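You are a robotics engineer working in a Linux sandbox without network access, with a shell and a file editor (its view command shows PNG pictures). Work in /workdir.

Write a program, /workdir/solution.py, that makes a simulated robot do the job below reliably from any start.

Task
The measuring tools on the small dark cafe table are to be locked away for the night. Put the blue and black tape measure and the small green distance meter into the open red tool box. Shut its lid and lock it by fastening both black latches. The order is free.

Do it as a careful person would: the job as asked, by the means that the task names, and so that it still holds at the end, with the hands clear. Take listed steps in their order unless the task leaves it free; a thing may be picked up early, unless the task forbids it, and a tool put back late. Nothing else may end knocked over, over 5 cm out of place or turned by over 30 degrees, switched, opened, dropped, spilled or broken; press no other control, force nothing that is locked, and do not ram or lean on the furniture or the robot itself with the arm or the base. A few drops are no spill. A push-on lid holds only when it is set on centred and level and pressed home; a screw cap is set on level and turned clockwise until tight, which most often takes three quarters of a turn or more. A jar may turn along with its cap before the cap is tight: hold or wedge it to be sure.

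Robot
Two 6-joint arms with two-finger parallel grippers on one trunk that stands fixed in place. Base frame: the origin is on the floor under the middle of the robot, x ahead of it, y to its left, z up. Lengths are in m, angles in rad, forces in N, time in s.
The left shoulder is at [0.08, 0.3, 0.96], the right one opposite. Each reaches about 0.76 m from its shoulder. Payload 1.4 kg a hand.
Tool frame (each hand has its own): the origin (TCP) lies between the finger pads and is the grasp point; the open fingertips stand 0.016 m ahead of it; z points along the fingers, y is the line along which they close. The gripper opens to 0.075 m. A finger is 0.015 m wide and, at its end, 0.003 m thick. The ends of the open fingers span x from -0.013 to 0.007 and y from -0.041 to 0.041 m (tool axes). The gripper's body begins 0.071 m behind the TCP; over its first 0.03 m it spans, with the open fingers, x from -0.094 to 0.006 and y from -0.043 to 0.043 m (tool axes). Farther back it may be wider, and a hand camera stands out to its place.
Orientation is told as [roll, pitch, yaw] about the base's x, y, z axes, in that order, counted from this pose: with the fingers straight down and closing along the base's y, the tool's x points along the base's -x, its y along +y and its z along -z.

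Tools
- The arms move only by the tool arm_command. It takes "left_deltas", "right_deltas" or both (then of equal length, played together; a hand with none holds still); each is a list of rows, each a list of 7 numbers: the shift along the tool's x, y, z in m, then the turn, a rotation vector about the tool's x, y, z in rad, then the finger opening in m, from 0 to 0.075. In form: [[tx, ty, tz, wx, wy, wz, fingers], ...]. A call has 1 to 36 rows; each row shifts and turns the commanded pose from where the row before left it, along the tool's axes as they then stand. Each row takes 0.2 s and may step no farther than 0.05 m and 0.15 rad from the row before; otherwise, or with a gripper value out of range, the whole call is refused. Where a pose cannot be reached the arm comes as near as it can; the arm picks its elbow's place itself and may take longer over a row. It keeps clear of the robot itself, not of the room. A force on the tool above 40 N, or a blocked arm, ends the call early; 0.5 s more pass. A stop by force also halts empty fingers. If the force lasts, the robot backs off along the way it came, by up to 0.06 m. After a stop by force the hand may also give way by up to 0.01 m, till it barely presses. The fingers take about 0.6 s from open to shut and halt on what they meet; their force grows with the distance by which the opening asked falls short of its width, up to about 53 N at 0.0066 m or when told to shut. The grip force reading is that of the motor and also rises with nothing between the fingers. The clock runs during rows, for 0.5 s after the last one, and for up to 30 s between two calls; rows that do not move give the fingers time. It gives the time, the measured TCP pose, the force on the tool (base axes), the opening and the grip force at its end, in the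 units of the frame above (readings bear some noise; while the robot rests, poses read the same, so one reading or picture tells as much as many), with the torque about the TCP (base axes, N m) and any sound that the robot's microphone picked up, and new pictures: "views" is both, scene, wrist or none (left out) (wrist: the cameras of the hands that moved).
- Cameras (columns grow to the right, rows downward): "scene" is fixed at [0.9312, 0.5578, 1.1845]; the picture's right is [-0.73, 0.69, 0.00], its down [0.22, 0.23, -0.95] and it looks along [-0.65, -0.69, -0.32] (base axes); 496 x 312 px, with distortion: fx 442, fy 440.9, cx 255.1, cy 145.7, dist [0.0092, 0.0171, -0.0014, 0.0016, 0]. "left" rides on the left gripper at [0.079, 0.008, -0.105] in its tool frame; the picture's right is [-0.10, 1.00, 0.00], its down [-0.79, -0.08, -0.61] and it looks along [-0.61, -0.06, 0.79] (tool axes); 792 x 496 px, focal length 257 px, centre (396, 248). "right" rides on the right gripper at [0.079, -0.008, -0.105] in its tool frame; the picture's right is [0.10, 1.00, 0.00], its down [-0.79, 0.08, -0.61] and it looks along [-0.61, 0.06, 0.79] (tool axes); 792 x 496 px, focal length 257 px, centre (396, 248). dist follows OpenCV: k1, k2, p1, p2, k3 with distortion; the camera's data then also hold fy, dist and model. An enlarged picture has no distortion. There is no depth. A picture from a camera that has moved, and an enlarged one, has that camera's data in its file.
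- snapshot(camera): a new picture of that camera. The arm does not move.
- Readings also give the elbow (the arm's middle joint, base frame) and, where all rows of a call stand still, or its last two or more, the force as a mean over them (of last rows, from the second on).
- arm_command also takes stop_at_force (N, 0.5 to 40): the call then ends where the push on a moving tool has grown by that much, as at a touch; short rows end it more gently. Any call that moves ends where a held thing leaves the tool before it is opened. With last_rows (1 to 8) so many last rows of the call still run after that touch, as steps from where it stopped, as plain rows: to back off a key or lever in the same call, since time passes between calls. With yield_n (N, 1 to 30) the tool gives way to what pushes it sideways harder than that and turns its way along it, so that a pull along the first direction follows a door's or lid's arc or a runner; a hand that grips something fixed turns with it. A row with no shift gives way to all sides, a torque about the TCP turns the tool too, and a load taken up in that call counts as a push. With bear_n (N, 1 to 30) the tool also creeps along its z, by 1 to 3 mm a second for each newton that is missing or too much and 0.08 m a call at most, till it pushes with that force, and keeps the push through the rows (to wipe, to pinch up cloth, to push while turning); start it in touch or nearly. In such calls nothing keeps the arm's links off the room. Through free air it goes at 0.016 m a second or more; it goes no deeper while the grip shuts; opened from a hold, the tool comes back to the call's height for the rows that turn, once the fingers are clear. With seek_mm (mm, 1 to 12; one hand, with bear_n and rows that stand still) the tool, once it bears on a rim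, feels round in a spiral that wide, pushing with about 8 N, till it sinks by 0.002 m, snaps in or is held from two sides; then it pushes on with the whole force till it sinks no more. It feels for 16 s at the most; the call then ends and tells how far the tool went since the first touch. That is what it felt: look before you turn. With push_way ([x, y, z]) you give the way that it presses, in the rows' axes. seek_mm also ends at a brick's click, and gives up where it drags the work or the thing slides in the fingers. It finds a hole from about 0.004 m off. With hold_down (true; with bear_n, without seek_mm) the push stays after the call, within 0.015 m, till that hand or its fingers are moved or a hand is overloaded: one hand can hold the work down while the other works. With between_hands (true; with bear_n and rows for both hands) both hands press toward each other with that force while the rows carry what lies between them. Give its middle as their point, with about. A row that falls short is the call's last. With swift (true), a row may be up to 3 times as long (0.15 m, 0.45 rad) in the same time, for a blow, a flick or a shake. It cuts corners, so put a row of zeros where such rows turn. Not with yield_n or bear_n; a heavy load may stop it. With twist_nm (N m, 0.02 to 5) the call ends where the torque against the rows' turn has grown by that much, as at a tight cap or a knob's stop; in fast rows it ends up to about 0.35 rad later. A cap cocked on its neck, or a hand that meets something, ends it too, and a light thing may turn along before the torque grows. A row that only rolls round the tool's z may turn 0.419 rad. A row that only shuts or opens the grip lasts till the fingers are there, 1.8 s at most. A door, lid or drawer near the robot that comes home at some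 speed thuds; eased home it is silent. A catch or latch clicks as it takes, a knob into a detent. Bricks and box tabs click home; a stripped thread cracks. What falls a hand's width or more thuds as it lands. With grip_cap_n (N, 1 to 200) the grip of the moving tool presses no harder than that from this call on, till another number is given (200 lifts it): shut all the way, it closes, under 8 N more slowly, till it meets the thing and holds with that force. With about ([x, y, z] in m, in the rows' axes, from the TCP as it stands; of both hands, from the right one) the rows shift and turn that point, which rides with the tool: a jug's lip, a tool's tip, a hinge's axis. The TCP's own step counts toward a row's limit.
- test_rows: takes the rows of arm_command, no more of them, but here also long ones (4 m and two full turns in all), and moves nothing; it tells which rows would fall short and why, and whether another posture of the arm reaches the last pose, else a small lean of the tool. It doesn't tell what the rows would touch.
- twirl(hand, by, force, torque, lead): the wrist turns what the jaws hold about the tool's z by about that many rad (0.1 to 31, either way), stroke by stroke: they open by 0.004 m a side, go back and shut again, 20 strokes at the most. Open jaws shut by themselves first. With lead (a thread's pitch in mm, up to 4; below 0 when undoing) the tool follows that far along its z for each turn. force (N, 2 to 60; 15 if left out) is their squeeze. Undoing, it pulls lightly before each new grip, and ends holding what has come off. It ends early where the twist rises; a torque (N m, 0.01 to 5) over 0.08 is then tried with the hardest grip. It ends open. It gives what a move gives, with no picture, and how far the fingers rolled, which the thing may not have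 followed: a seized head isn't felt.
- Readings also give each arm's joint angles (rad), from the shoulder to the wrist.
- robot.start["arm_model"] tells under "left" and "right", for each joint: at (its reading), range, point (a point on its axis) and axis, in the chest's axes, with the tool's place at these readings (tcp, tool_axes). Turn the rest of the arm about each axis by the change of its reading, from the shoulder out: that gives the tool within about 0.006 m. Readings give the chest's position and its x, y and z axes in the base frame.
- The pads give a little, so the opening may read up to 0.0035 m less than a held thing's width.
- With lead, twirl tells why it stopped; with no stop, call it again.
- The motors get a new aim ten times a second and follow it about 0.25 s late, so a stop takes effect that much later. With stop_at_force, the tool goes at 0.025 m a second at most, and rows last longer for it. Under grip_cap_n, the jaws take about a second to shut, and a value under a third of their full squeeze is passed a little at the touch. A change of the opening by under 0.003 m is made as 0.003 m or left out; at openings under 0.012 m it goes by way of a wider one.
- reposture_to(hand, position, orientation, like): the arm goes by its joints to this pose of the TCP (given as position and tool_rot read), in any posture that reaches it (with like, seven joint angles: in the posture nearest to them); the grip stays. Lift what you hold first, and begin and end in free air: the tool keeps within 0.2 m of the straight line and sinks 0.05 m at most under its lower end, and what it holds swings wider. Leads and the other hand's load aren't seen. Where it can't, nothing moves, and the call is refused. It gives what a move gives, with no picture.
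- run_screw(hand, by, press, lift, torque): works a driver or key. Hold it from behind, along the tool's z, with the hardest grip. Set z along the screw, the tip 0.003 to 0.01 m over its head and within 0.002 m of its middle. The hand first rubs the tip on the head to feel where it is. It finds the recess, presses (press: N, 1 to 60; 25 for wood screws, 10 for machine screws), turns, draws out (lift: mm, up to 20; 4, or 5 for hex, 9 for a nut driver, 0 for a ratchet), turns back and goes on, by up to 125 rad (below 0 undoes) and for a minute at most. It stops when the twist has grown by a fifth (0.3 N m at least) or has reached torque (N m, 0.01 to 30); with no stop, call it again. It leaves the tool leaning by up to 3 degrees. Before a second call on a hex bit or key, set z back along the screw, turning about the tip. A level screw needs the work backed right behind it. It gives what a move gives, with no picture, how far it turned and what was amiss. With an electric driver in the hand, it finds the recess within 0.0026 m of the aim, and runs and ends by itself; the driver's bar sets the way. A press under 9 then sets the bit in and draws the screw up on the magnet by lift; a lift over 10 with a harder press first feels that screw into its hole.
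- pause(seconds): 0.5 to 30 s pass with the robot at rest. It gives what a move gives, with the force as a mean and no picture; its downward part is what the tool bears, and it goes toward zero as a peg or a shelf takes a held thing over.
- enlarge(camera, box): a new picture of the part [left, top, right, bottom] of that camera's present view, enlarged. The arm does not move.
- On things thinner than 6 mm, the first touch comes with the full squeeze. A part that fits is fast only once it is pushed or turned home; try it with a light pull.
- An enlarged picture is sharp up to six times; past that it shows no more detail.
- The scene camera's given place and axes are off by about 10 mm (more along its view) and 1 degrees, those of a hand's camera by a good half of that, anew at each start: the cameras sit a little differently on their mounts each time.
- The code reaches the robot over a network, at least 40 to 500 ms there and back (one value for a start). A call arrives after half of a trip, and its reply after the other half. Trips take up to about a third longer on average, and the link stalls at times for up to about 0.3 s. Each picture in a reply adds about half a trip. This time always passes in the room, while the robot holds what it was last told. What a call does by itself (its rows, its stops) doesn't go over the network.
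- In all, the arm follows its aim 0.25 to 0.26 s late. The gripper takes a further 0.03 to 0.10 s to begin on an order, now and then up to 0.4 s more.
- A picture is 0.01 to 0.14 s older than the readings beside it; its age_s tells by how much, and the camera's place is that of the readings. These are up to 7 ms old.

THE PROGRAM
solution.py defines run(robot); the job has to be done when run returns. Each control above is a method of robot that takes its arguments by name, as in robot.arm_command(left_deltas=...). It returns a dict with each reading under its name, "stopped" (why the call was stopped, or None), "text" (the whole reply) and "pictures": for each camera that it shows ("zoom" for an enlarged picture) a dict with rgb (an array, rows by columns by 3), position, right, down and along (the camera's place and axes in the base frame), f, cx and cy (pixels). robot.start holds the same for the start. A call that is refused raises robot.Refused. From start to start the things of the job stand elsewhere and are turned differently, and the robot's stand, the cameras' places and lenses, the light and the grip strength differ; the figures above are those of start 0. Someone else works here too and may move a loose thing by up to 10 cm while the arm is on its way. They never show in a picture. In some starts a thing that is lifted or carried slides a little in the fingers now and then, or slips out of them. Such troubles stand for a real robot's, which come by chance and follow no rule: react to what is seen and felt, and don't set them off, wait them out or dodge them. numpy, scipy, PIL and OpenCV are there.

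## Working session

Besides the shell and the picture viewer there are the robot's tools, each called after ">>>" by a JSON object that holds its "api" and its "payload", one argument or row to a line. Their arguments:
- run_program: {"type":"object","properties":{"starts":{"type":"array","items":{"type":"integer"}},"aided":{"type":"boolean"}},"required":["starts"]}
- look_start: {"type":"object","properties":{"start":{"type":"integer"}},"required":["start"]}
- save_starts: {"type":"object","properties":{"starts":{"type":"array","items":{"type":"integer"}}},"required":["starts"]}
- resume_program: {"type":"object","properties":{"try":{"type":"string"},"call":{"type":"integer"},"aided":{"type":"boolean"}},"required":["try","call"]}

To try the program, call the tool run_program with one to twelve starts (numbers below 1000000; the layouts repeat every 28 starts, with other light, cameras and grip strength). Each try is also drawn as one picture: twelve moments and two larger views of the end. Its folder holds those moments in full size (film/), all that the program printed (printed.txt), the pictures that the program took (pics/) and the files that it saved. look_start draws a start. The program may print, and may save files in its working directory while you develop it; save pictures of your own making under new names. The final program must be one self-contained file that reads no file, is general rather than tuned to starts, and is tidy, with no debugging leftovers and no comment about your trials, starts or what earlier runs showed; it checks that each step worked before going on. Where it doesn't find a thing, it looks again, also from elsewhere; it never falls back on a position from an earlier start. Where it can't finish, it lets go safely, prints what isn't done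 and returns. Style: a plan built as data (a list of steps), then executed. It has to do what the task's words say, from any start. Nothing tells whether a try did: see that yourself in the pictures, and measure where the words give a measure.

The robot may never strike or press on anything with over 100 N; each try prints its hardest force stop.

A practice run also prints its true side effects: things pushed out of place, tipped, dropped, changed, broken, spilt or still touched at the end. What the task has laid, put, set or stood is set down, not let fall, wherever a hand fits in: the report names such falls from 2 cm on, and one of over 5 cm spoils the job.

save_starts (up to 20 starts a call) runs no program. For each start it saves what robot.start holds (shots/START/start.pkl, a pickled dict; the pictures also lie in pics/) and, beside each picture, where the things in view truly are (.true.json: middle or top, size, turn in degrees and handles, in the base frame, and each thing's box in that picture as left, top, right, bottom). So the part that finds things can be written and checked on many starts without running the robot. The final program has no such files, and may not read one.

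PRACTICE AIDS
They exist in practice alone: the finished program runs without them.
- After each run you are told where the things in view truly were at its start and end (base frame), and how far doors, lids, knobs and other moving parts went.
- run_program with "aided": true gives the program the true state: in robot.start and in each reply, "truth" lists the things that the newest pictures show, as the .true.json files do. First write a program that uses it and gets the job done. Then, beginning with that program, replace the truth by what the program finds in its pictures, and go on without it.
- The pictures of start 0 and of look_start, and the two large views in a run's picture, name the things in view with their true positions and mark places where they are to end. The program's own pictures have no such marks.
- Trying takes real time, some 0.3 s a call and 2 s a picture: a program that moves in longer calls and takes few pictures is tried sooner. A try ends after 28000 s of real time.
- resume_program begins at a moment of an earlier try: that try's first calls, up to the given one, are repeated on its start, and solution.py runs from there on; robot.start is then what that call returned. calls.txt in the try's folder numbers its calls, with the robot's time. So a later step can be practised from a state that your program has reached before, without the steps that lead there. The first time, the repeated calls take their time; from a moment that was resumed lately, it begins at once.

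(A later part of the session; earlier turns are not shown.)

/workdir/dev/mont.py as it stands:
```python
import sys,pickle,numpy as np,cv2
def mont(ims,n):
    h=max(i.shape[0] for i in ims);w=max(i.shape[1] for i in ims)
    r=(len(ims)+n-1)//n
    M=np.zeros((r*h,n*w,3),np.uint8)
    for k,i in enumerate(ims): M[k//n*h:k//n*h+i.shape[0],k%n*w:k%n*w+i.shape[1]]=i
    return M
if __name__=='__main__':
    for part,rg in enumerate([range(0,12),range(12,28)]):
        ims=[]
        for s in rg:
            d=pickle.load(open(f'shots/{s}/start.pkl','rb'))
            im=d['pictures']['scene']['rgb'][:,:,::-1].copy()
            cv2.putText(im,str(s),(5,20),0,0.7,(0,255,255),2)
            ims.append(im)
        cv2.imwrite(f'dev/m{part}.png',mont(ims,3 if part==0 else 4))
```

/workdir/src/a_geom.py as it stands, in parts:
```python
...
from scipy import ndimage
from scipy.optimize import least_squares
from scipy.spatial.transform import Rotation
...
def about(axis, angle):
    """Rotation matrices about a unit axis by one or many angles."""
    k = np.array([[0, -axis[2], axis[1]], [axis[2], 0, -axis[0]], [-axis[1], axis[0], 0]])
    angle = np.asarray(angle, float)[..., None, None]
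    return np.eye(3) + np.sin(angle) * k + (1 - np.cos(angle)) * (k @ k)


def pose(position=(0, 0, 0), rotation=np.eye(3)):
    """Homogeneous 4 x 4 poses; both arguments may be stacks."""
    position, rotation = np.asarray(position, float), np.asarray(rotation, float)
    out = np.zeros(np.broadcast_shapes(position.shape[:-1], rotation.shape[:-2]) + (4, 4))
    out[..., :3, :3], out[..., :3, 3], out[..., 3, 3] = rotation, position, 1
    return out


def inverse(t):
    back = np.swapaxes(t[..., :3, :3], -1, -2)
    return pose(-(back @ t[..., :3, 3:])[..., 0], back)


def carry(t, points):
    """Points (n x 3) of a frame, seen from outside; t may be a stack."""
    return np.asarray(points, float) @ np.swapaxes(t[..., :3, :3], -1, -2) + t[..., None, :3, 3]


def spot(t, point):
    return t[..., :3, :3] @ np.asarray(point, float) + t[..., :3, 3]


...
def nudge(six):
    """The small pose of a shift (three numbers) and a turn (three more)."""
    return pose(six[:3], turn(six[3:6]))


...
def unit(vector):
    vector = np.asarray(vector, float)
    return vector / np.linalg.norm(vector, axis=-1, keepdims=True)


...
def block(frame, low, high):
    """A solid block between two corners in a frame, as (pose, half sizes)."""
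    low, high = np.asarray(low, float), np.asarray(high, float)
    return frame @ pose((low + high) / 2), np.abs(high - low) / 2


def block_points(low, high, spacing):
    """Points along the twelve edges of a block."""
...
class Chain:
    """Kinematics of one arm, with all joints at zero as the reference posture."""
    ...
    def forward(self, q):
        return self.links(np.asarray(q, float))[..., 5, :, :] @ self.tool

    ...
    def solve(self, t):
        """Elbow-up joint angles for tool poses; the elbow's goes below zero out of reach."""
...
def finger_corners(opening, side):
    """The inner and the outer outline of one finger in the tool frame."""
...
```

View /workdir/dev/m.png

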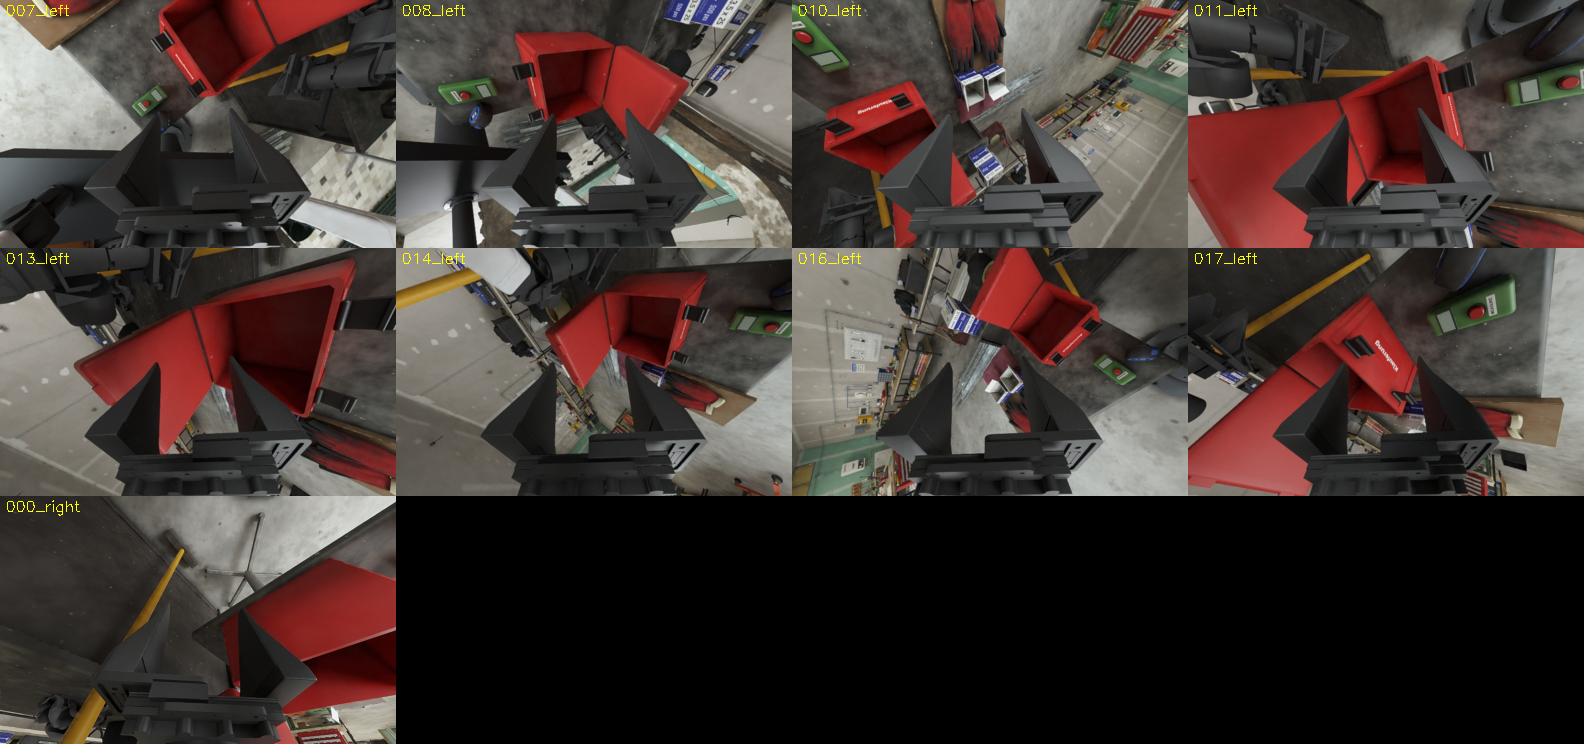

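```bash
cd /workdir; cat > dev/fit0.py <<'E'
import sys,pickle,time,json; sys.path.insert(0,'/workdir/src'); sys.path.insert(0,'/workdir/dev')
from a_geom import *
from xl import rpy2R
from mont import mont
np.set_printoptions(precision=2,suppress=True,linewidth=190)
def campose(p): return pose(p['position'],Rotation.from_matrix(np.c_[p['right'],p['down'],p['along']]).as_matrix())
def pix(P): return P[...,:2]/np.maximum(P[...,2:],1e-3)*257+[396,248]
def outline(frame,half,r,spacing):
    eye=spot(inverse(frame),np.zeros(3));P=[];N=[]
    h=half-r
    for k in range(3):
        a,b=(k+1)%3,(k+2)%3
        for sa in(-1,1):
            for sb in(-1,1):
                e=np.zeros(3);e[a]=sa*h[a];e[b]=sb*h[b]
                d=eye-e;d[k]=0;L=np.linalg.norm(d)
                for sg in(-1,1):
                    n=d/L*(r/L)+sg*np.cross(np.eye(3)[k],d/L)*np.sqrt(max(0,1-(r/L)**2))
                    if n[a]*sa>0 and n[b]*sb>0:
                        t=np.linspace(-h[k]+.004,h[k]-.004,max(2,int(2*h[k]/spacing)))
                        P.append(e+r*n+np.outer(t,np.eye(3)[k]));N.append(np.tile(n,(len(t),1)))
    if not P: return np.zeros((0,3)),np.zeros((0,3))
    return carry(frame,np.vstack(P)),np.vstack(N)@frame[:3,:3].T
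def hits(frame,half,rays):
    inv=inverse(frame);o=inv[:3,3];d=rays@inv[:3,:3].T;d=np.where(np.abs(d)<1e-9,1e-9,d)
    t1=(-half-o)/d;t2=(half-o)/d
    lo=np.minimum(t1,t2).max(1);hi=np.maximum(t1,t2).min(1)
    return (hi>lo)&(hi>0)
def handmask(mount,op):
    m=np.zeros((496,792),np.uint8);inv=inverse(mount)
    parts=[np.vstack(finger_corners(op,s)) for s in(-1,1)]+[block_points((-.094,-.046,-.085),(.008,.046,-.056),1),block_points((-.094,-.062,-.07),(.008,.062,-.056),1)]
    for p in parts: cv2.fillConvexPoly(m,cv2.convexHull(pix(carry(inv,p)).astype(np.int32)),1)
    return cv2.dilate(m,np.ones((33,33),np.uint8))
DIM=dict(w=.12,h=.15,r=.003,lt=.05,lr=.008,lw=.12,l0=0,l1=.24,lz=0.0)
def parts(D=DIM):
    I=np.eye(4);L=pose((-0.12,0,0.151),about(Y,-np.radians(78)))
    return [(*block(I,(-D['w'],-D['w'],0),(D['w'],D['w'],D['h'])),D['r']),(*block(L,(D['l0'],-D['lw'],D['lz']),(D['l1'],D['lw'],D['lt'])),D['lr'])],[block(I,(.12,s*.072-.018,.118),(.173,s*.072+.018,.145)) for s in(-1,1)]
def samples(T,mask,D=DIM):
    red,oth=parts(D);out=[]
    for i,(f,h,r) in enumerate(red):
        P,N=outline(T@f,h,r,0.008)
        ok=P[:,2]>0.03
        for j,(g,hh,*_) in enumerate(red+oth):
            if j!=i: ok&=~hits(T@g,hh,P+0.006*N)&~hits(T@g,hh,P-0.002*N)
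        u=pix(P);n=unit(pix(P+1e-4*N)-u)
        # image normal from the tangent plane
        n=unit(N[:,:2])
        ok&=(u[:,0]>4)&(u[:,0]<787)&(u[:,1]>4)&(u[:,1]<491)
        ui=u.astype(int).clip(0,[791,495]);ok&=mask[ui[:,1],ui[:,0]]==0
        out.append((carry(inverse(T),P[ok]),n[ok],np.full(ok.sum(),i)))
    return [np.concatenate(a) for a in zip(*out)]
def channels(rgb):
    f=cv2.GaussianBlur(rgb.astype(np.float32),(0,0),0.7);r,g,b=f[...,0],f[...,1],f[...,2]
    c=r-np.maximum(g,b)-1.5*np.maximum(g-b,0)
    return np.clip((c/(r+25)-0.17)/0.15,0,1),r-(g+b)/2
def measure(red,chroma,u,n,rg):
    s=np.arange(-rg-5,rg+5.1,0.5);xy=(u[:,None]+n[:,None]*s[:,None]).astype(np.float32)
    a=cv2.remap(red,xy[...,0],xy[...,1],cv2.INTER_LINEAR,borderMode=cv2.BORDER_REPLICATE)
    c=cv2.remap(chroma,xy[...,0],xy[...,1],cv2.INTER_LINEAR,borderMode=cv2.BORDER_REPLICATE)
    k=np.r_[np.ones(8),0,-np.ones(8)]/8
    sc=ndimage.correlate1d(a,k,1,mode='nearest');sc[:,np.abs(s)>rg]=0
    i=np.argmax(sc-0.3*np.abs(s)/rg,1);rows=np.arange(len(u));ok=sc[rows,i]>0.6
    j=(i[:,None]+np.arange(-7,6)).clip(1,len(s)-2);g=np.maximum(c[rows[:,None],j-1]-c[rows[:,None],j+1],0)
    g=np.maximum(g-0.4*g.max(1,keepdims=True),0)+1e-6
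    return (g*s[j]).sum(1)/g.sum(1),ok
def fit(pic,T,mask,D=DIM,ranges=(40,30,20,12,8,4,3,3)):
    red,chroma=channels(pic['rgb']);T0=T
    for rg in ranges:
        P,n,part=samples(T,mask,D)
        if len(P)<20: return None
        u=pix(carry(T,P));d,ok=measure(red,chroma,u,n,rg)
        m=u+n*d[:,None];Pc=carry(T,P[ok])
        w=np.array([1/.015]*3+[1/.06]*3)*(rg/4 if rg>5 else 0.05)
        f=lambda x:np.r_[((pix(carry(nudge(x),Pc))-m[ok])*n[ok]).sum(1),x*w]
        r=least_squares(f,np.zeros(6),loss='cauchy',f_scale=max(0.5,rg/6),x_scale=0.01);T=nudge(r.x)@T
    res=r.fun[:-6]
    return T,dict(P=P[ok],n=n[ok],m=m[ok],part=part[ok],res=res,J=r.jac,tot=len(P))
def load(run):
    L=pickle.load(open(f'/workdir/runs/{run}/log.pkl','rb'));S=L[0]
    c={t['name']:t for t in S['truth']}['red tool box']['centre'];F=pose((c[0],c[1],0.735),about(Z,np.radians(135)))
    return L,S,F
if __name__=='__main__':
    out=[];ims=[]
    for run in sys.argv[1:]:
        L,S,F=load(run)
        for r in L[1:]:
            h=r['hand']
            if h not in r['pictures']: continue
            pic=r['pictures'][h];C=Chain(S['arm_model'][h],S['chest position']);q=np.array(r[h+'_joint angles'])[C.used]
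            cam=campose(pic);mount=inverse(C.forward(q))@cam;mask=handmask(mount,0.075)
            o=fit(pic,inverse(cam)@F,mask)
            if o is None: continue
            T,I=o;true=F@inverse(T)@inverse(mount);dq=C.solve(true)-q;e=inverse(C.forward(q))@true
            sd=np.sqrt(np.diag(np.linalg.inv(I['J'].T@I['J'])))
            print(run[4:],h[0],q,'dq',np.degrees(dq),'dp',(true-C.forward(q))[:3,3]*1000,'n %d/%d rms %.2f'%((np.abs(I['res'])<1.5).sum(),I['tot'],1.48*np.median(np.abs(I['res']))),'sd %.1f'%(np.degrees(sd[3:].max())))
            out.append(dict(run=run,h=h,q=q,T=T,F=F,mount=mount,I=I,qc=r['q_cmd']))
            im=pic['rgb'][:,:,::-1].copy();im[mask>0]=im[mask>0]//2+60
            for p in pix(carry(T,samples(T,mask)[0])): cv2.circle(im,tuple(p.round().astype(int)),1,(0,255,255),-1)
            ims.append(cv2.resize(im,None,fx=.5,fy=.5,interpolation=cv2.INTER_AREA))
    pickle.dump(out,open('/workdir/dev/views.pkl','wb'));cv2.imwrite('/workdir/dev/m.png',mont(ims[:24],4))
E
time python3 dev/fit0.py 005_start2 005_start0 005_start7
```

```text
start2 l [ 0.05  0.63  1.42  0.51  1.09 -0.65] dq [-1.54  0.27 -1.86  4.97 -0.8   0.13] dp [-8.78 11.94  1.26] n 104/118 rms 0.48 sd 0.4
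start2 l [ 0.39 -0.12  1.6   1.    1.38 -1.09] dq [-4.03 -0.18  1.25  1.6  -3.55 -1.48] dp [ -2.49  16.96 -10.08] n 157/168 rms 0.22 sd 0.3
start2 l [ 1.08 -0.08  1.43  1.24  1.98 -1.89] dq [-1.6  -5.38  7.06 -1.72 -0.96 -0.02] dp [ -4.85  23.81 -10.99] n 110/110 rms 0.23 sd 0.6
start2 l [ 0.94  0.64  0.69  0.88  2.15 -1.57] dq [-0.88 -0.52 -0.87  3.78 -1.53  1.02] dp [-1.38 10.83 -2.07] n 150/157 rms 0.37 sd 0.3
start2 l [ 0.34  0.54  0.63  1.38  1.18 -1.76] dq [-2.5   0.39  0.02  2.53 -2.43 -0.45] dp [-2.04 15.82 -8.25] n 155/155 rms 0.17 sd 0.4
start2 l [ 0.13 -0.03  2.19  0.21  0.99 -1.72] dq [-2.14  2.43 -2.08  3.18 -2.4  -0.03] dp [ 1.89  8.79 -9.71] n 136/153 rms 0.14 sd 0.2
start2 l [ 0.75  0.16  2.29 -0.3   2.08 -1.34] dq [-3.13  0.42  2.49 -2.74 -3.92 -0.71] dp [  5.14  14.81 -14.67] n 98/104 rms 0.32 sd 0.4
start2 l [0.72 0.1  2.04 0.48 1.58 0.96] dq [ 0.63 -1.15 -0.7   5.01  1.02  1.65] dp [-11.89   8.05   3.22] n 112/133 rms 0.45 sd 0.4
start2 l [0.7  0.62 0.98 0.74 1.23 1.08] dq [-0.45 -2.85  5.38 -0.43 -0.57  0.92] dp [-9.51 11.29 -7.41] n 87/90 rms 0.16 sd 0.3
start2 l [1.07 0.43 0.61 1.31 1.96 1.63] dq [ 1.57 -6.97 13.74 -4.94  1.62  1.85] dp [-14.18   9.19 -14.82] n 144/150 rms 0.56 sd 0.5
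start2 l [0.06 0.05 0.89 1.29 0.95 1.74] dq [-1.64 -2.09  2.88  1.29 -2.01  1.09] dp [-9.83  6.42 -3.81] n 170/170 rms 0.33 sd 0.3
start2 l [ 1.12  0.38  2.29 -0.48  2.13  1.88] dq [ 0.01  0.01 -0.12  2.77 -0.08  1.51] dp [-2.17  4.61 -7.86] n 108/121 rms 0.15 sd 0.3
start2 r [ 0.34 -0.11  2.15  0.5   2.16  0.2 ] dq [ -6.75  10.76 -19.51  15.17  -6.27  -7.51] dp [ 31.97 -21.06  24.78] n 62/72 rms 0.18 sd 1.0
start2 r [ 1.06  0.27  2.15 -0.2   2.06  0.95] dq [-3.24  1.74 -2.17  5.25 -0.91 -0.57] dp [ 16.43 -19.27 -15.21] n 89/109 rms 0.23 sd 0.3
start2 r [ 0.22 -0.05  2.28 -0.13  1.18  1.64] dq [-1.39  4.27 -2.16  3.54  0.27  1.29] dp [ 10.4   -9.14 -25.32] n 94/121 rms 0.27 sd 0.2
start2 r [ 0.01 -0.12  1.71  1.05  1.02  1.16] dq [-0.32  3.66 -2.45  3.75  1.58  2.31] dp [  5.54  -4.48 -11.87] n 143/161 rms 0.73 sd 0.4
start2 r [0.04 0.26 0.67 1.29 0.98 1.24] dq [-1.63  4.16 -5.69  6.96 -0.2   0.73] dp [  4.56 -10.4  -13.54] n 121/162 rms 0.62 sd 0.5
start2 r [0.65 0.89 0.63 1.38 1.73 1.68] dq [ -2.8    0.83 -66.8   24.59  -5.88  -0.38] dp [  3.13  -8.12 121.07] n 28/56 rms 0.12 sd 33.6
start2 r [ 1.06 -0.15  1.7   0.91  2.06  1.81] dq [-4.35 -0.33 -0.37  1.22 -1.17 -2.03] dp [ 17.66 -19.57  -0.35] n 86/109 rms 0.38 sd 1.0
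start2 r [ 0.83  0.52  0.99  1.05  2.09 -1.5 ] dq [ -0.93   7.24 -10.88   9.75  -0.39   1.27] dp [  6.55  -3.5  -14.63] n 73/77 rms 0.13 sd 0.8
start2 r [ 0.74 -0.24  1.85  1.24  2.17 -1.62] dq [-1.69  0.    3.33 -0.85  0.46 -0.89] dp [ -0.77 -12.08 -15.55] n 79/97 rms 0.34 sd 0.7
start2 r [ 0.09 -0.16  1.74  1.04  1.29 -1.7 ] dq [  2.35   9.74 -14.31  12.18   2.38   3.67] dp [6.84 7.89 6.71] n 114/169 rms 0.35 sd 0.4
start2 r [ 0.17  0.31  0.72  1.21  1.17 -1.7 ] dq [-1.39 -4.14  8.99 -1.26 -0.76  2.58] dp [-13.01 -11.47 -23.74] n 83/141 rms 1.32 sd 0.5
start2 r [ 0.24 -0.09  2.27 -0.01  1.36 -1.9 ] dq [-0.29  4.41 -3.74  5.46 -0.46  1.84] dp [  3.86  -0.41 -24.55] n 77/108 rms 0.25 sd 0.4
start0 l [ 0.05  0.62  1.43  0.51  1.09 -0.65] dq [-0.78  5.25 -9.11  8.22 -1.49  0.98] dp [ 5.58  2.16 -3.93] n 100/113 rms 0.47 sd 0.3
start0 l [ 0.18 -0.11  1.58  1.2   0.97 -0.95] dq [-1.58  1.95  1.37 -0.13 -2.49  0.99] dp [  1.37   1.2  -14.51] n 158/166 rms 0.19 sd 0.3
start0 l [ 0.13 -0.05  2.19  0.21  0.98 -1.71] dq [-0.18  3.4  -1.14  0.26 -1.88  2.96] dp [  1.93  -4.11 -16.62] n 141/147 rms 0.30 sd 0.3
start0 l [ 0.9  -0.06  2.15  0.07  2.04 -1.85] dq [-1.56  2.66 -2.08  3.57 -2.19  0.54] dp [  7.49   1.31 -17.32] n 103/123 rms 0.30 sd 0.3
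start0 l [ 1.13 -0.02  1.5   1.2   1.97 -1.84] dq [-0.78 -2.02  7.4  -3.01 -0.4   0.94] dp [ -1.49  12.45 -28.21] n 99/103 rms 0.33 sd 0.5
start0 l [ 0.33  0.51  0.66  1.37  1.18 -1.78] dq [-0.78  2.13 -1.48  2.55 -1.78  1.8 ] dp [ -1.49   2.29 -15.23] n 147/148 rms 0.20 sd 0.4
start0 l [ 0.43  0.27  0.93  1.37  2.04 -0.52] dq [-1.73  1.    1.63 -0.3  -2.2   0.74] dp [  3.81   4.54 -17.46] n 74/86 rms 0.12 sd 0.5
start0 l [0.55 0.87 0.62 1.31 1.03 1.02] dq [-2.08 -6.23 17.16 -8.98 -2.13  0.94] dp [ -3.83  17.57 -22.65] n 85/91 rms 0.45 sd 0.5
start0 l [0.74 0.52 1.12 0.69 1.49 1.32] dq [-0.84 -2.34  8.96 -4.41 -0.48  0.06] dp [ -4.54  13.25 -29.62] n 77/126 rms 0.64 sd 0.3
start0 l [1.06 0.42 0.61 1.31 1.96 1.63] dq [-0.5  -7.42 17.41 -7.53 -0.67 -0.19] dp [ -3.73  11.1  -29.67] n 143/151 rms 0.52 sd 0.4
start0 l [0.06 0.06 0.87 1.3  0.95 1.74] dq [-1.47 -1.27  5.24 -0.76 -2.87  1.77] dp [  0.58   3.63 -14.17] n 126/153 rms 0.26 sd 0.3
start0 l [0.71 0.09 2.02 0.5  1.56 0.97] dq [-2.51  2.66 -2.88  5.14 -1.49 -0.22] dp [ 3.71 13.14 -7.38] n 114/118 rms 0.36 sd 0.6
start7 l [ 0.29 -0.05  1.37  1.06  2.04 -0.67] dq [ 0.86 -0.1  -0.3   1.27  0.09  0.24] dp [-4.03 -4.18 -0.34] n 87/97 rms 0.16 sd 0.8
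start7 l [ 0.99  0.21  0.76  1.33  2.11 -1.59] dq [ 1.51  1.17 -3.1   3.39  0.53  0.71] dp [-8.94 -2.77  1.08] n 165/171 rms 0.35 sd 0.3
start7 l [ 1.12 -0.2   1.93  1.    2.09 -1.68] dq [ 2.66 -5.06 10.01 -6.32  1.21  2.38] dp [-15.92   8.69 -23.8 ] n 91/93 rms 0.27 sd 1.0
start7 l [ 0.51  0.06  2.24 -0.16  1.59 -1.56] dq [-0.4  -1.04  2.36 -1.53 -1.65 -0.66] dp [-6.06  1.59 -4.42] n 118/128 rms 0.27 sd 0.3
start7 l [ 0.01 -0.2   1.96  1.    1.   -1.54] dq [-0.4   1.06 -2.27  1.97 -1.19 -0.44] dp [ 1.85 -1.26  6.32] n 137/152 rms 0.19 sd 0.2
start7 l [ 0.02  0.7   1.05  1.25  0.94 -1.79] dq [-0.41  1.27 -4.56  3.81 -0.62  0.25] dp [ 1.2   1.77 10.85] n 117/117 rms 0.38 sd 0.4
start7 l [0.27 0.61 0.97 0.89 0.95 1.52] dq [-1.72 -1.81  3.32  0.14 -1.87 -1.96] dp [-6.04 14.26 -2.37] n 83/104 rms 0.59 sd 0.3
start7 l [ 0.12 -0.26  1.49  1.4   0.93  1.39] dq [-3.13 -0.21 -0.42  3.82 -2.3  -4.18] dp [-8.39  9.98  0.93] n 150/157 rms 0.27 sd 0.3
start7 l [ 0.61 -0.13  1.66  1.01  1.69  1.58] dq [-0.84 -2.06  1.84  1.13 -1.05 -1.17] dp [-9.87  9.43 -2.82] n 161/178 rms 0.31 sd 0.2
start7 l [ 0.24 -0.17  2.21  0.15  1.07  1.69] dq [-2.03 -1.2   2.    0.84 -2.69 -1.87] dp [-8.73  9.74 -6.77] n 138/155 rms 0.55 sd 0.3
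start7 l [ 1.    0.12  2.28 -0.07  1.97  1.69] dq [-1.43 -0.77  2.58 -1.33 -1.77 -2.67] dp [-1.47 12.05 -9.67] n 102/112 rms 0.29 sd 0.6
start7 l [1.06 0.39 0.66 1.29 1.97 1.64] dq [ 1.24 -4.86  8.11 -1.71  0.84 -0.39] dp [-14.47  10.26  -7.54] n 150/158 rms 0.47 sd 0.5
real	0m3.644s
user	0m3.582s
sys	0m0.160s
```

View /workdir/dev/m.png

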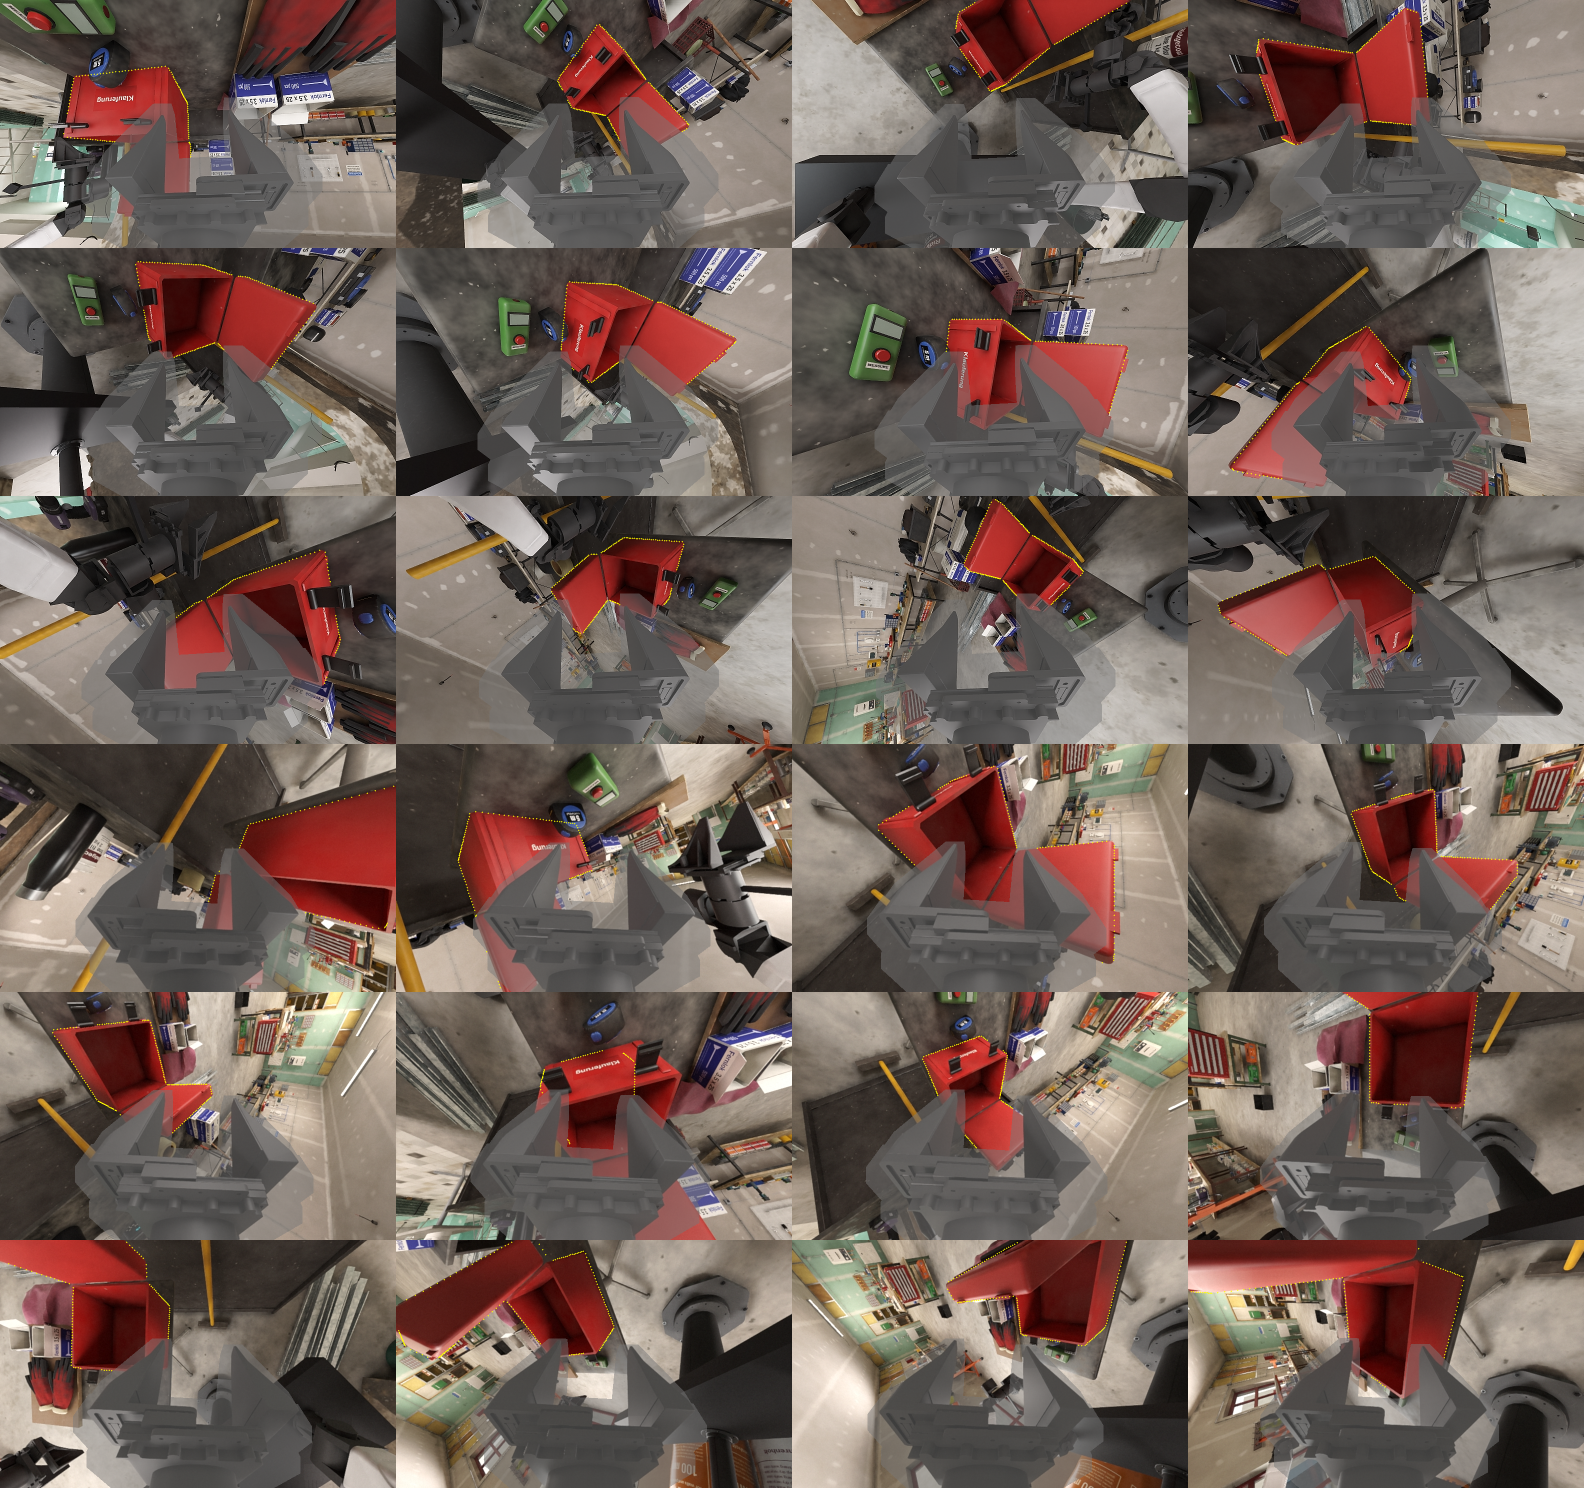

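```bash
cd /workdir; cat > dev/fit1.py <<'E'
import fit0
from fit0 import *
V=[v for v in pickle.load(open('/workdir/dev/views.pkl','rb')) if len(v['I']['res'])>60]
pics={}
for run in {v['run'] for v in V}:
    L,S,F=load(run)
    for r in L[1:]:
        if r['hand'] in r['pictures']: pics[(run,tuple(np.array(r[r['hand']+'_joint angles'])[[0,1,3,4,5,6]]))]=r['pictures'][r['hand']]
names=['wx0','wx1','wy','z0','z1','l0','l1','lw','lz','lt','ang','rr','lr','cx','cy','f','k1','bias']
D=dict(wx0=.12,wx1=.12,wy=.12,z0=0,z1=.15,l0=0,l1=.24,lw=.12,lz=0,lt=.05,ang=78,rr=.003,lr=.008)
def parts(D_=None):
    I=np.eye(4);L=pose((-0.12,0,0.151),about(Y,-np.radians(D['ang'])))
    return [(*block(I,(-D['wx0'],-D['wy'],D['z0']),(D['wx1'],D['wy'],D['z1'])),D['rr']),(*block(L,(D['l0'],-D['lw'],D['lz']),(D['l1'],D['lw'],D['lt'])),D['lr'])],[block(I,(.12,s*.072-.018,.118),(.173,s*.072+.018,.145)) for s in(-1,1)]
fit0.parts=parts
prior=dict(wx0=.0003,wx1=.0003,wy=.0003,z0=.001,z1=.001,l0=.01,l1=.01,lw=.01,lz=.01,lt=.01,ang=1,rr=.003,lr=.005,cx=1,cy=1,f=2,k1=.01,bias=1)
for it in range(4):
    H=np.diag([1/prior[n]**2 for n in names])*4;g=np.zeros(len(names));tot=[];by={}
    for v in V:
        o=fit(pics[(v['run'],tuple(v['q']))],v['T'],handmask(v['mount'],.075),ranges=(6,4,3));
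        if o is None: continue
        T,I=o;v['T']=T;v['I']=I
        P,n,m,part,res=I['P'],I['n'],I['m'],I['part'],I['res'];Pc=carry(T,P);u0=pix(Pc)
        d=lambda dP:((pix(carry(T,P+1e-5*dP))-u0)*n).sum(1)/1e-5
        red,_=parts();cols={}
        for k,(fr,half,r) in enumerate(red):
            loc=carry(inverse(fr),P);N=loc-np.clip(loc,-(half-r),half-r);N=N/np.maximum(np.linalg.norm(N,axis=1,keepdims=True),1e-9);on=(part==k)[:,None]
            mv=lambda ax,sg:d(on*((N[:,ax]*sg>1e-6)[:,None])*fr[:3,ax])
            rad=d(on*((N-np.sign(np.round(N,5)))@fr[:3,:3].T))
            if k==0: cols.update(wx0=-mv(0,-1),wx1=mv(0,1),wy=mv(1,1)-mv(1,-1),z0=mv(2,-1),z1=mv(2,1),rr=rad)
            else: cols.update(l0=mv(0,-1),l1=mv(0,1),lw=mv(1,1)-mv(1,-1),lz=mv(2,-1),lt=mv(2,1),lr=rad,ang=d(on*np.cross(-Y,P-[-.12,0,.151]))*np.pi/180)
        x=(u0-[396,248]);cols.update(cx=n[:,0],cy=n[:,1],f=(x*n).sum(1)/257,k1=(x*n).sum(1)*(x**2).sum(1)/257**2,bias=np.ones(len(n)))
        A=np.array([cols[k] for k in names]).T
        Jp=np.array([((pix(carry(nudge(1e-6*e),Pc))-u0)*n).sum(1)/1e-6 for e in np.eye(6)]).T
        w=1/(1+(res/0.7)**2);Aw=A*np.sqrt(w)[:,None];Jw=Jp*np.sqrt(w)[:,None];rw=res*np.sqrt(w)
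        Pj=np.eye(len(w))-Jw@np.linalg.solve(Jw.T@Jw+1e-3*np.eye(6),Jw.T)
        H+=Aw.T@Pj@Aw;g+=Aw.T@Pj@rw;tot.append(res)
    dx=-np.linalg.solve(H,g);sd=np.sqrt(np.diag(np.linalg.inv(H)))
    for k,e in zip(names,dx):
        if k in D: D[k]+=e
    D['rr']=max(D['rr'],0.0005)
    print('rms',1.48*np.median(np.abs(np.concatenate(tot))),{k:round(float(D.get(k,e)),4) for k,e in zip(names,dx)})
print({k:round(float(e),4) for k,e in zip(names,sd)})
pickle.dump(V,open('/workdir/dev/views2.pkl','wb'))
E
cd dev; time python3 fit1.py
```

```text
rms 0.30269677095372016 {'wx0': 0.1199, 'wx1': 0.1199, 'wy': 0.1201, 'z0': -0.0016, 'z1': 0.1517, 'l0': -0.0001, 'l1': 0.2385, 'lw': 0.1196, 'lz': 0.0, 'lt': 0.0493, 'ang': 77.7429, 'rr': 0.0062, 'lr': 0.0094, 'cx': -0.3624, 'cy': -0.085, 'f': 0.1534, 'k1': 0.0007, 'bias': -0.0552}
rms 0.22678563427290316 {'wx0': 0.1198, 'wx1': 0.1198, 'wy': 0.1202, 'z0': -0.0024, 'z1': 0.1524, 'l0': 0.0002, 'l1': 0.238, 'lw': 0.1196, 'lz': 0.0004, 'lt': 0.0485, 'ang': 77.7118, 'rr': 0.0078, 'lr': 0.0094, 'cx': -0.3611, 'cy': -0.011, 'f': 0.2809, 'k1': 0.0005, 'bias': -0.0143}
rms 0.20555446559376844 {'wx0': 0.1197, 'wx1': 0.1197, 'wy': 0.1203, 'z0': -0.0028, 'z1': 0.1528, 'l0': 0.0001, 'l1': 0.2375, 'lw': 0.1196, 'lz': 0.0003, 'lt': 0.048, 'ang': 77.7501, 'rr': 0.0088, 'lr': 0.0095, 'cx': -0.4255, 'cy': -0.0668, 'f': 0.2952, 'k1': 0.0004, 'bias': -0.0842}
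rms 0.1956020325161602 {'wx0': 0.1197, 'wx1': 0.1197, 'wy': 0.1203, 'z0': -0.003, 'z1': 0.1531, 'l0': -0.0001, 'l1': 0.2372, 'lw': 0.1196, 'lz': 0.0001, 'lt': 0.0477, 'ang': 77.7857, 'rr': 0.0093, 'lr': 0.0097, 'cx': -0.4457, 'cy': -0.0903, 'f': 0.2863, 'k1': 0.0003, 'bias': -0.1082}
{'wx0': 0.0001, 'wx1': 0.0001, 'wy': 0.0001, 'z0': 0.0004, 'z1': 0.0004, 'l0': 0.0008, 'l1': 0.0008, 'lw': 0.0002, 'lz': 0.0007, 'lt': 0.0005, 'ang': 0.1158, 'rr': 0.0007, 'lr': 0.0008, 'cx': 0.2266, 'cy': 0.2857, 'f': 0.538, 'k1': 0.001, 'bias': 0.1751}
real	0m4.825s
user	0m4.618s
sys	0m0.399s
```

```bash
cd /workdir; sed -i 's/from scipy.optimize import least_squares/from scipy.optimize import least_squares\nfrom scipy.spatial import ConvexHull/' src/a_geom.py; cat > src/b_solid.py <<'E'


# ---------------------------------------------------------------- shapes of the things

class Solid:
    """A convex body, for drawing its outline and for finding what it hides."""

    def __init__(self, points):
        hull = ConvexHull(points)
        self.corners = hull.points[hull.vertices]
        self.planes = np.unique(hull.equations.round(7), axis=0)
        self.facets = hull.equations
        edges = [(np.delete(corners, k), (f, g)) for f, corners in enumerate(hull.simplices)
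                 for k, g in enumerate(hull.neighbors[f]) if f < g]
        self.ends = hull.points[np.array([ends for ends, _ in edges])]
        self.sides = np.array([sides for _, sides in edges])

    def outline(self, eye, spacing):
        """Points on the outline as seen from the eye, with their outward directions."""
        facing = self.facets[:, :3] @ eye + self.facets[:, 3] > 0
        ends = self.ends[facing[self.sides[:, 0]] != facing[self.sides[:, 1]]]
        if not len(ends):
            return np.zeros((0, 3)), np.zeros((0, 3))
        run = ends[:, 1] - ends[:, 0]
        outward = unit(np.cross(run, ends[:, 0] - eye))
        outward *= np.sign(outward @ (eye - self.corners.mean(0)))[:, None]
        lengths = np.linalg.norm(run, axis=1)
        marks = np.arange(spacing / 2, lengths.sum(), spacing)
        k = np.searchsorted(np.cumsum(lengths), marks)
        share = (np.cumsum(lengths)[k] - marks) / lengths[k]
        return ends[k, 0] + share[:, None] * run[k], outward[k]

    def entry(self, eye, rays):
        """At what multiple of each ray it enters the body; infinite where it misses."""
        speed = rays @ self.planes[:, :3].T
        speed = np.where(np.abs(speed) < 1e-12, 1e-12, speed)
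        reach = -(self.planes[:, :3] @ eye + self.planes[:, 3]) / speed
        enters = np.where(speed < 0, reach, -np.inf).max(1)
        leaves = np.where(speed > 0, reach, np.inf).min(1)
        return np.where((leaves > enters) & (leaves > 0), enters, np.inf)


def rounded_block(low, high, radius):
    low, high = np.asarray(low, float), np.asarray(high, float)
    eighth = unit([(a, b, c) for a in range(4) for b in range(4) for c in range(4) if a + b + c == 3])
    signs = np.array([(a, b, c) for a in (-1, 1) for b in (-1, 1) for c in (-1, 1)])
    points = signs[:, None] * ((high - low) / 2 - radius + radius * eighth)
    return Solid(points.reshape(-1, 3) + (low + high) / 2)
E
cat > dev/fit2.py <<'E'
import fit0
from fit0 import *
exec(open('/workdir/src/b_solid.py').read())
V=[v for v in pickle.load(open('/workdir/dev/views2.pkl','rb')) if len(v['I']['res'])>60]
pics={}
for run in {v['run'] for v in V}:
    L,S,F=load(run)
    for r in L[1:]:
        if r['hand'] in r['pictures']: pics[(run,tuple(np.array(r[r['hand']+'_joint angles'])[[0,1,3,4,5,6]]))]=r['pictures'][r['hand']]
for v in V: v['ch']=channels(pics[(v['run'],tuple(v['q']))]['rgb']);v['mask']=handmask(v['mount'],.075)
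LAT=[(np.eye(4),Solid(block_points((.12,s*.072-.018,.118),(.173,s*.072+.018,.145),1))) for s in(-1,1)]
def model(D):
    w=D['w'];c=D['c']
    body=Solid([(sx*a,sy*b,z) for sx in(-1,1) for sy in(-1,1) for a,b in((w,w-c),(w-c,w)) for z in(D['z0'],D['z1'])])
    return [(np.eye(4),body),(pose((-0.12,0,0.151),about(Y,-np.radians(D['ang']))),rounded_block((D['l0'],-D['lw'],D['lz']),(D['l1'],D['lw'],D['lt']),D['lr']))]
def samp(T,mask,M):
    out=[];eye=inverse(T)[:3,3]
    for i,(f,s) in enumerate(M):
        P,N=s.outline(spot(inverse(f),eye),0.008);P=carry(f,P);N=N@f[:3,:3].T;Pc=carry(T,P);ok=Pc[:,2]>0.03
        for j,(g,o) in enumerate(M+LAT):
            if j!=i:
                e=spot(inverse(g),eye)
                for k in(.006,-.002): ok&=np.isinf(o.entry(e,carry(inverse(g),P+k*N)-e))
        u=pix(Pc);n=unit((N@T[:3,:3].T)[:,:2]);ok&=(u[:,0]>4)&(u[:,0]<787)&(u[:,1]>4)&(u[:,1]<491)
        ui=u.astype(int).clip(0,[791,495]);ok&=mask[ui[:,1],ui[:,0]]==0
        out.append((P[ok],n[ok]))
    return [np.concatenate(a) for a in zip(*out)]
def total(D,keep=False):
    M=model(D);R=[]
    for v in V:
        T=v['T'];P,n=samp(T,v['mask'],M);Pc=carry(T,P);u=pix(Pc)-0.5;d,ok=measure(*v['ch'],u,n,4)
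        Pc,n,d=Pc[ok],n[ok],d[ok]
        J=np.array([((pix(carry(nudge(1e-6*e),Pc))-pix(Pc))*n).sum(1)/1e-6 for e in np.eye(6)]).T;w=np.ones(len(d))
        for _ in range(6):
            H=(J.T*w)@J+1e-2*np.eye(6);x=np.linalg.solve(H,(J.T*w)@d);r=d-J@x;w=1/(1+(r/.5)**2)
        R.append(r)
        if keep: v['T']=nudge(x)@T;v['H']=H
    R=np.concatenate(R);return np.mean(np.log1p((R/.4)**2)),1.48*np.median(np.abs(R))
D=dict(w=.12,c=.004,z0=0,z1=.15,l0=0,l1=.24,lw=.12,lz=0,lt=.05,ang=78,lr=.009)
total(D,True);print(total(D,True))
for it in range(4):
    for k in ['c','z0','z1','l0','l1','lw','lz','lt','ang','lr']:
        st=0.15 if k=='ang' else 0.001
        c=[total({**D,k:D[k]+s*st})[0] for s in(-1,0,1)];cur=c[0]-2*c[1]+c[2]
        D[k]+=st*(np.clip((c[0]-c[2])/(2*cur),-1.5,1.5) if cur>0 else np.argmin(c)-1)
    print(total(D,True),{k:round(float(e),4) for k,e in D.items()})
for v in V: del v['ch'],v['mask']
pickle.dump(V,open('/workdir/dev/views3.pkl','wb'))
E
cd dev; time python3 fit2.py
```

```text
(np.float64(0.45250550475725393), np.float64(0.21904530365849245))
(np.float64(0.40425205675418197), np.float64(0.19888444920953352)) {'w': 0.12, 'c': 0.0044, 'z0': -0.0004, 'z1': 0.1505, 'l0': -0.0, 'l1': 0.2391, 'lw': 0.1198, 'lz': 0.001, 'lt': 0.0494, 'ang': 77.9434, 'lr': 0.0083}
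(np.float64(0.3996059222430602), np.float64(0.1990067484895571)) {'w': 0.12, 'c': 0.0044, 'z0': 0.0001, 'z1': 0.1504, 'l0': -0.0009, 'l1': 0.2391, 'lw': 0.1198, 'lz': 0.0013, 'lt': 0.049, 'ang': 77.9549, 'lr': 0.0082}
(np.float64(0.3948673331082368), np.float64(0.18860751009277846)) {'w': 0.12, 'c': 0.0049, 'z0': 0.0004, 'z1': 0.1502, 'l0': 0.0006, 'l1': 0.2388, 'lw': 0.1198, 'lz': 0.0011, 'lt': 0.0486, 'ang': 78.0066, 'lr': 0.008}
(np.float64(0.38702757203385874), np.float64(0.19021611961582552)) {'w': 0.12, 'c': 0.005, 'z0': 0.0007, 'z1': 0.1502, 'l0': 0.0006, 'l1': 0.2387, 'lw': 0.1197, 'lz': 0.0011, 'lt': 0.0484, 'ang': 78.002, 'lr': 0.008}
real	0m12.221s
user	0m11.976s
sys	0m0.278s
```

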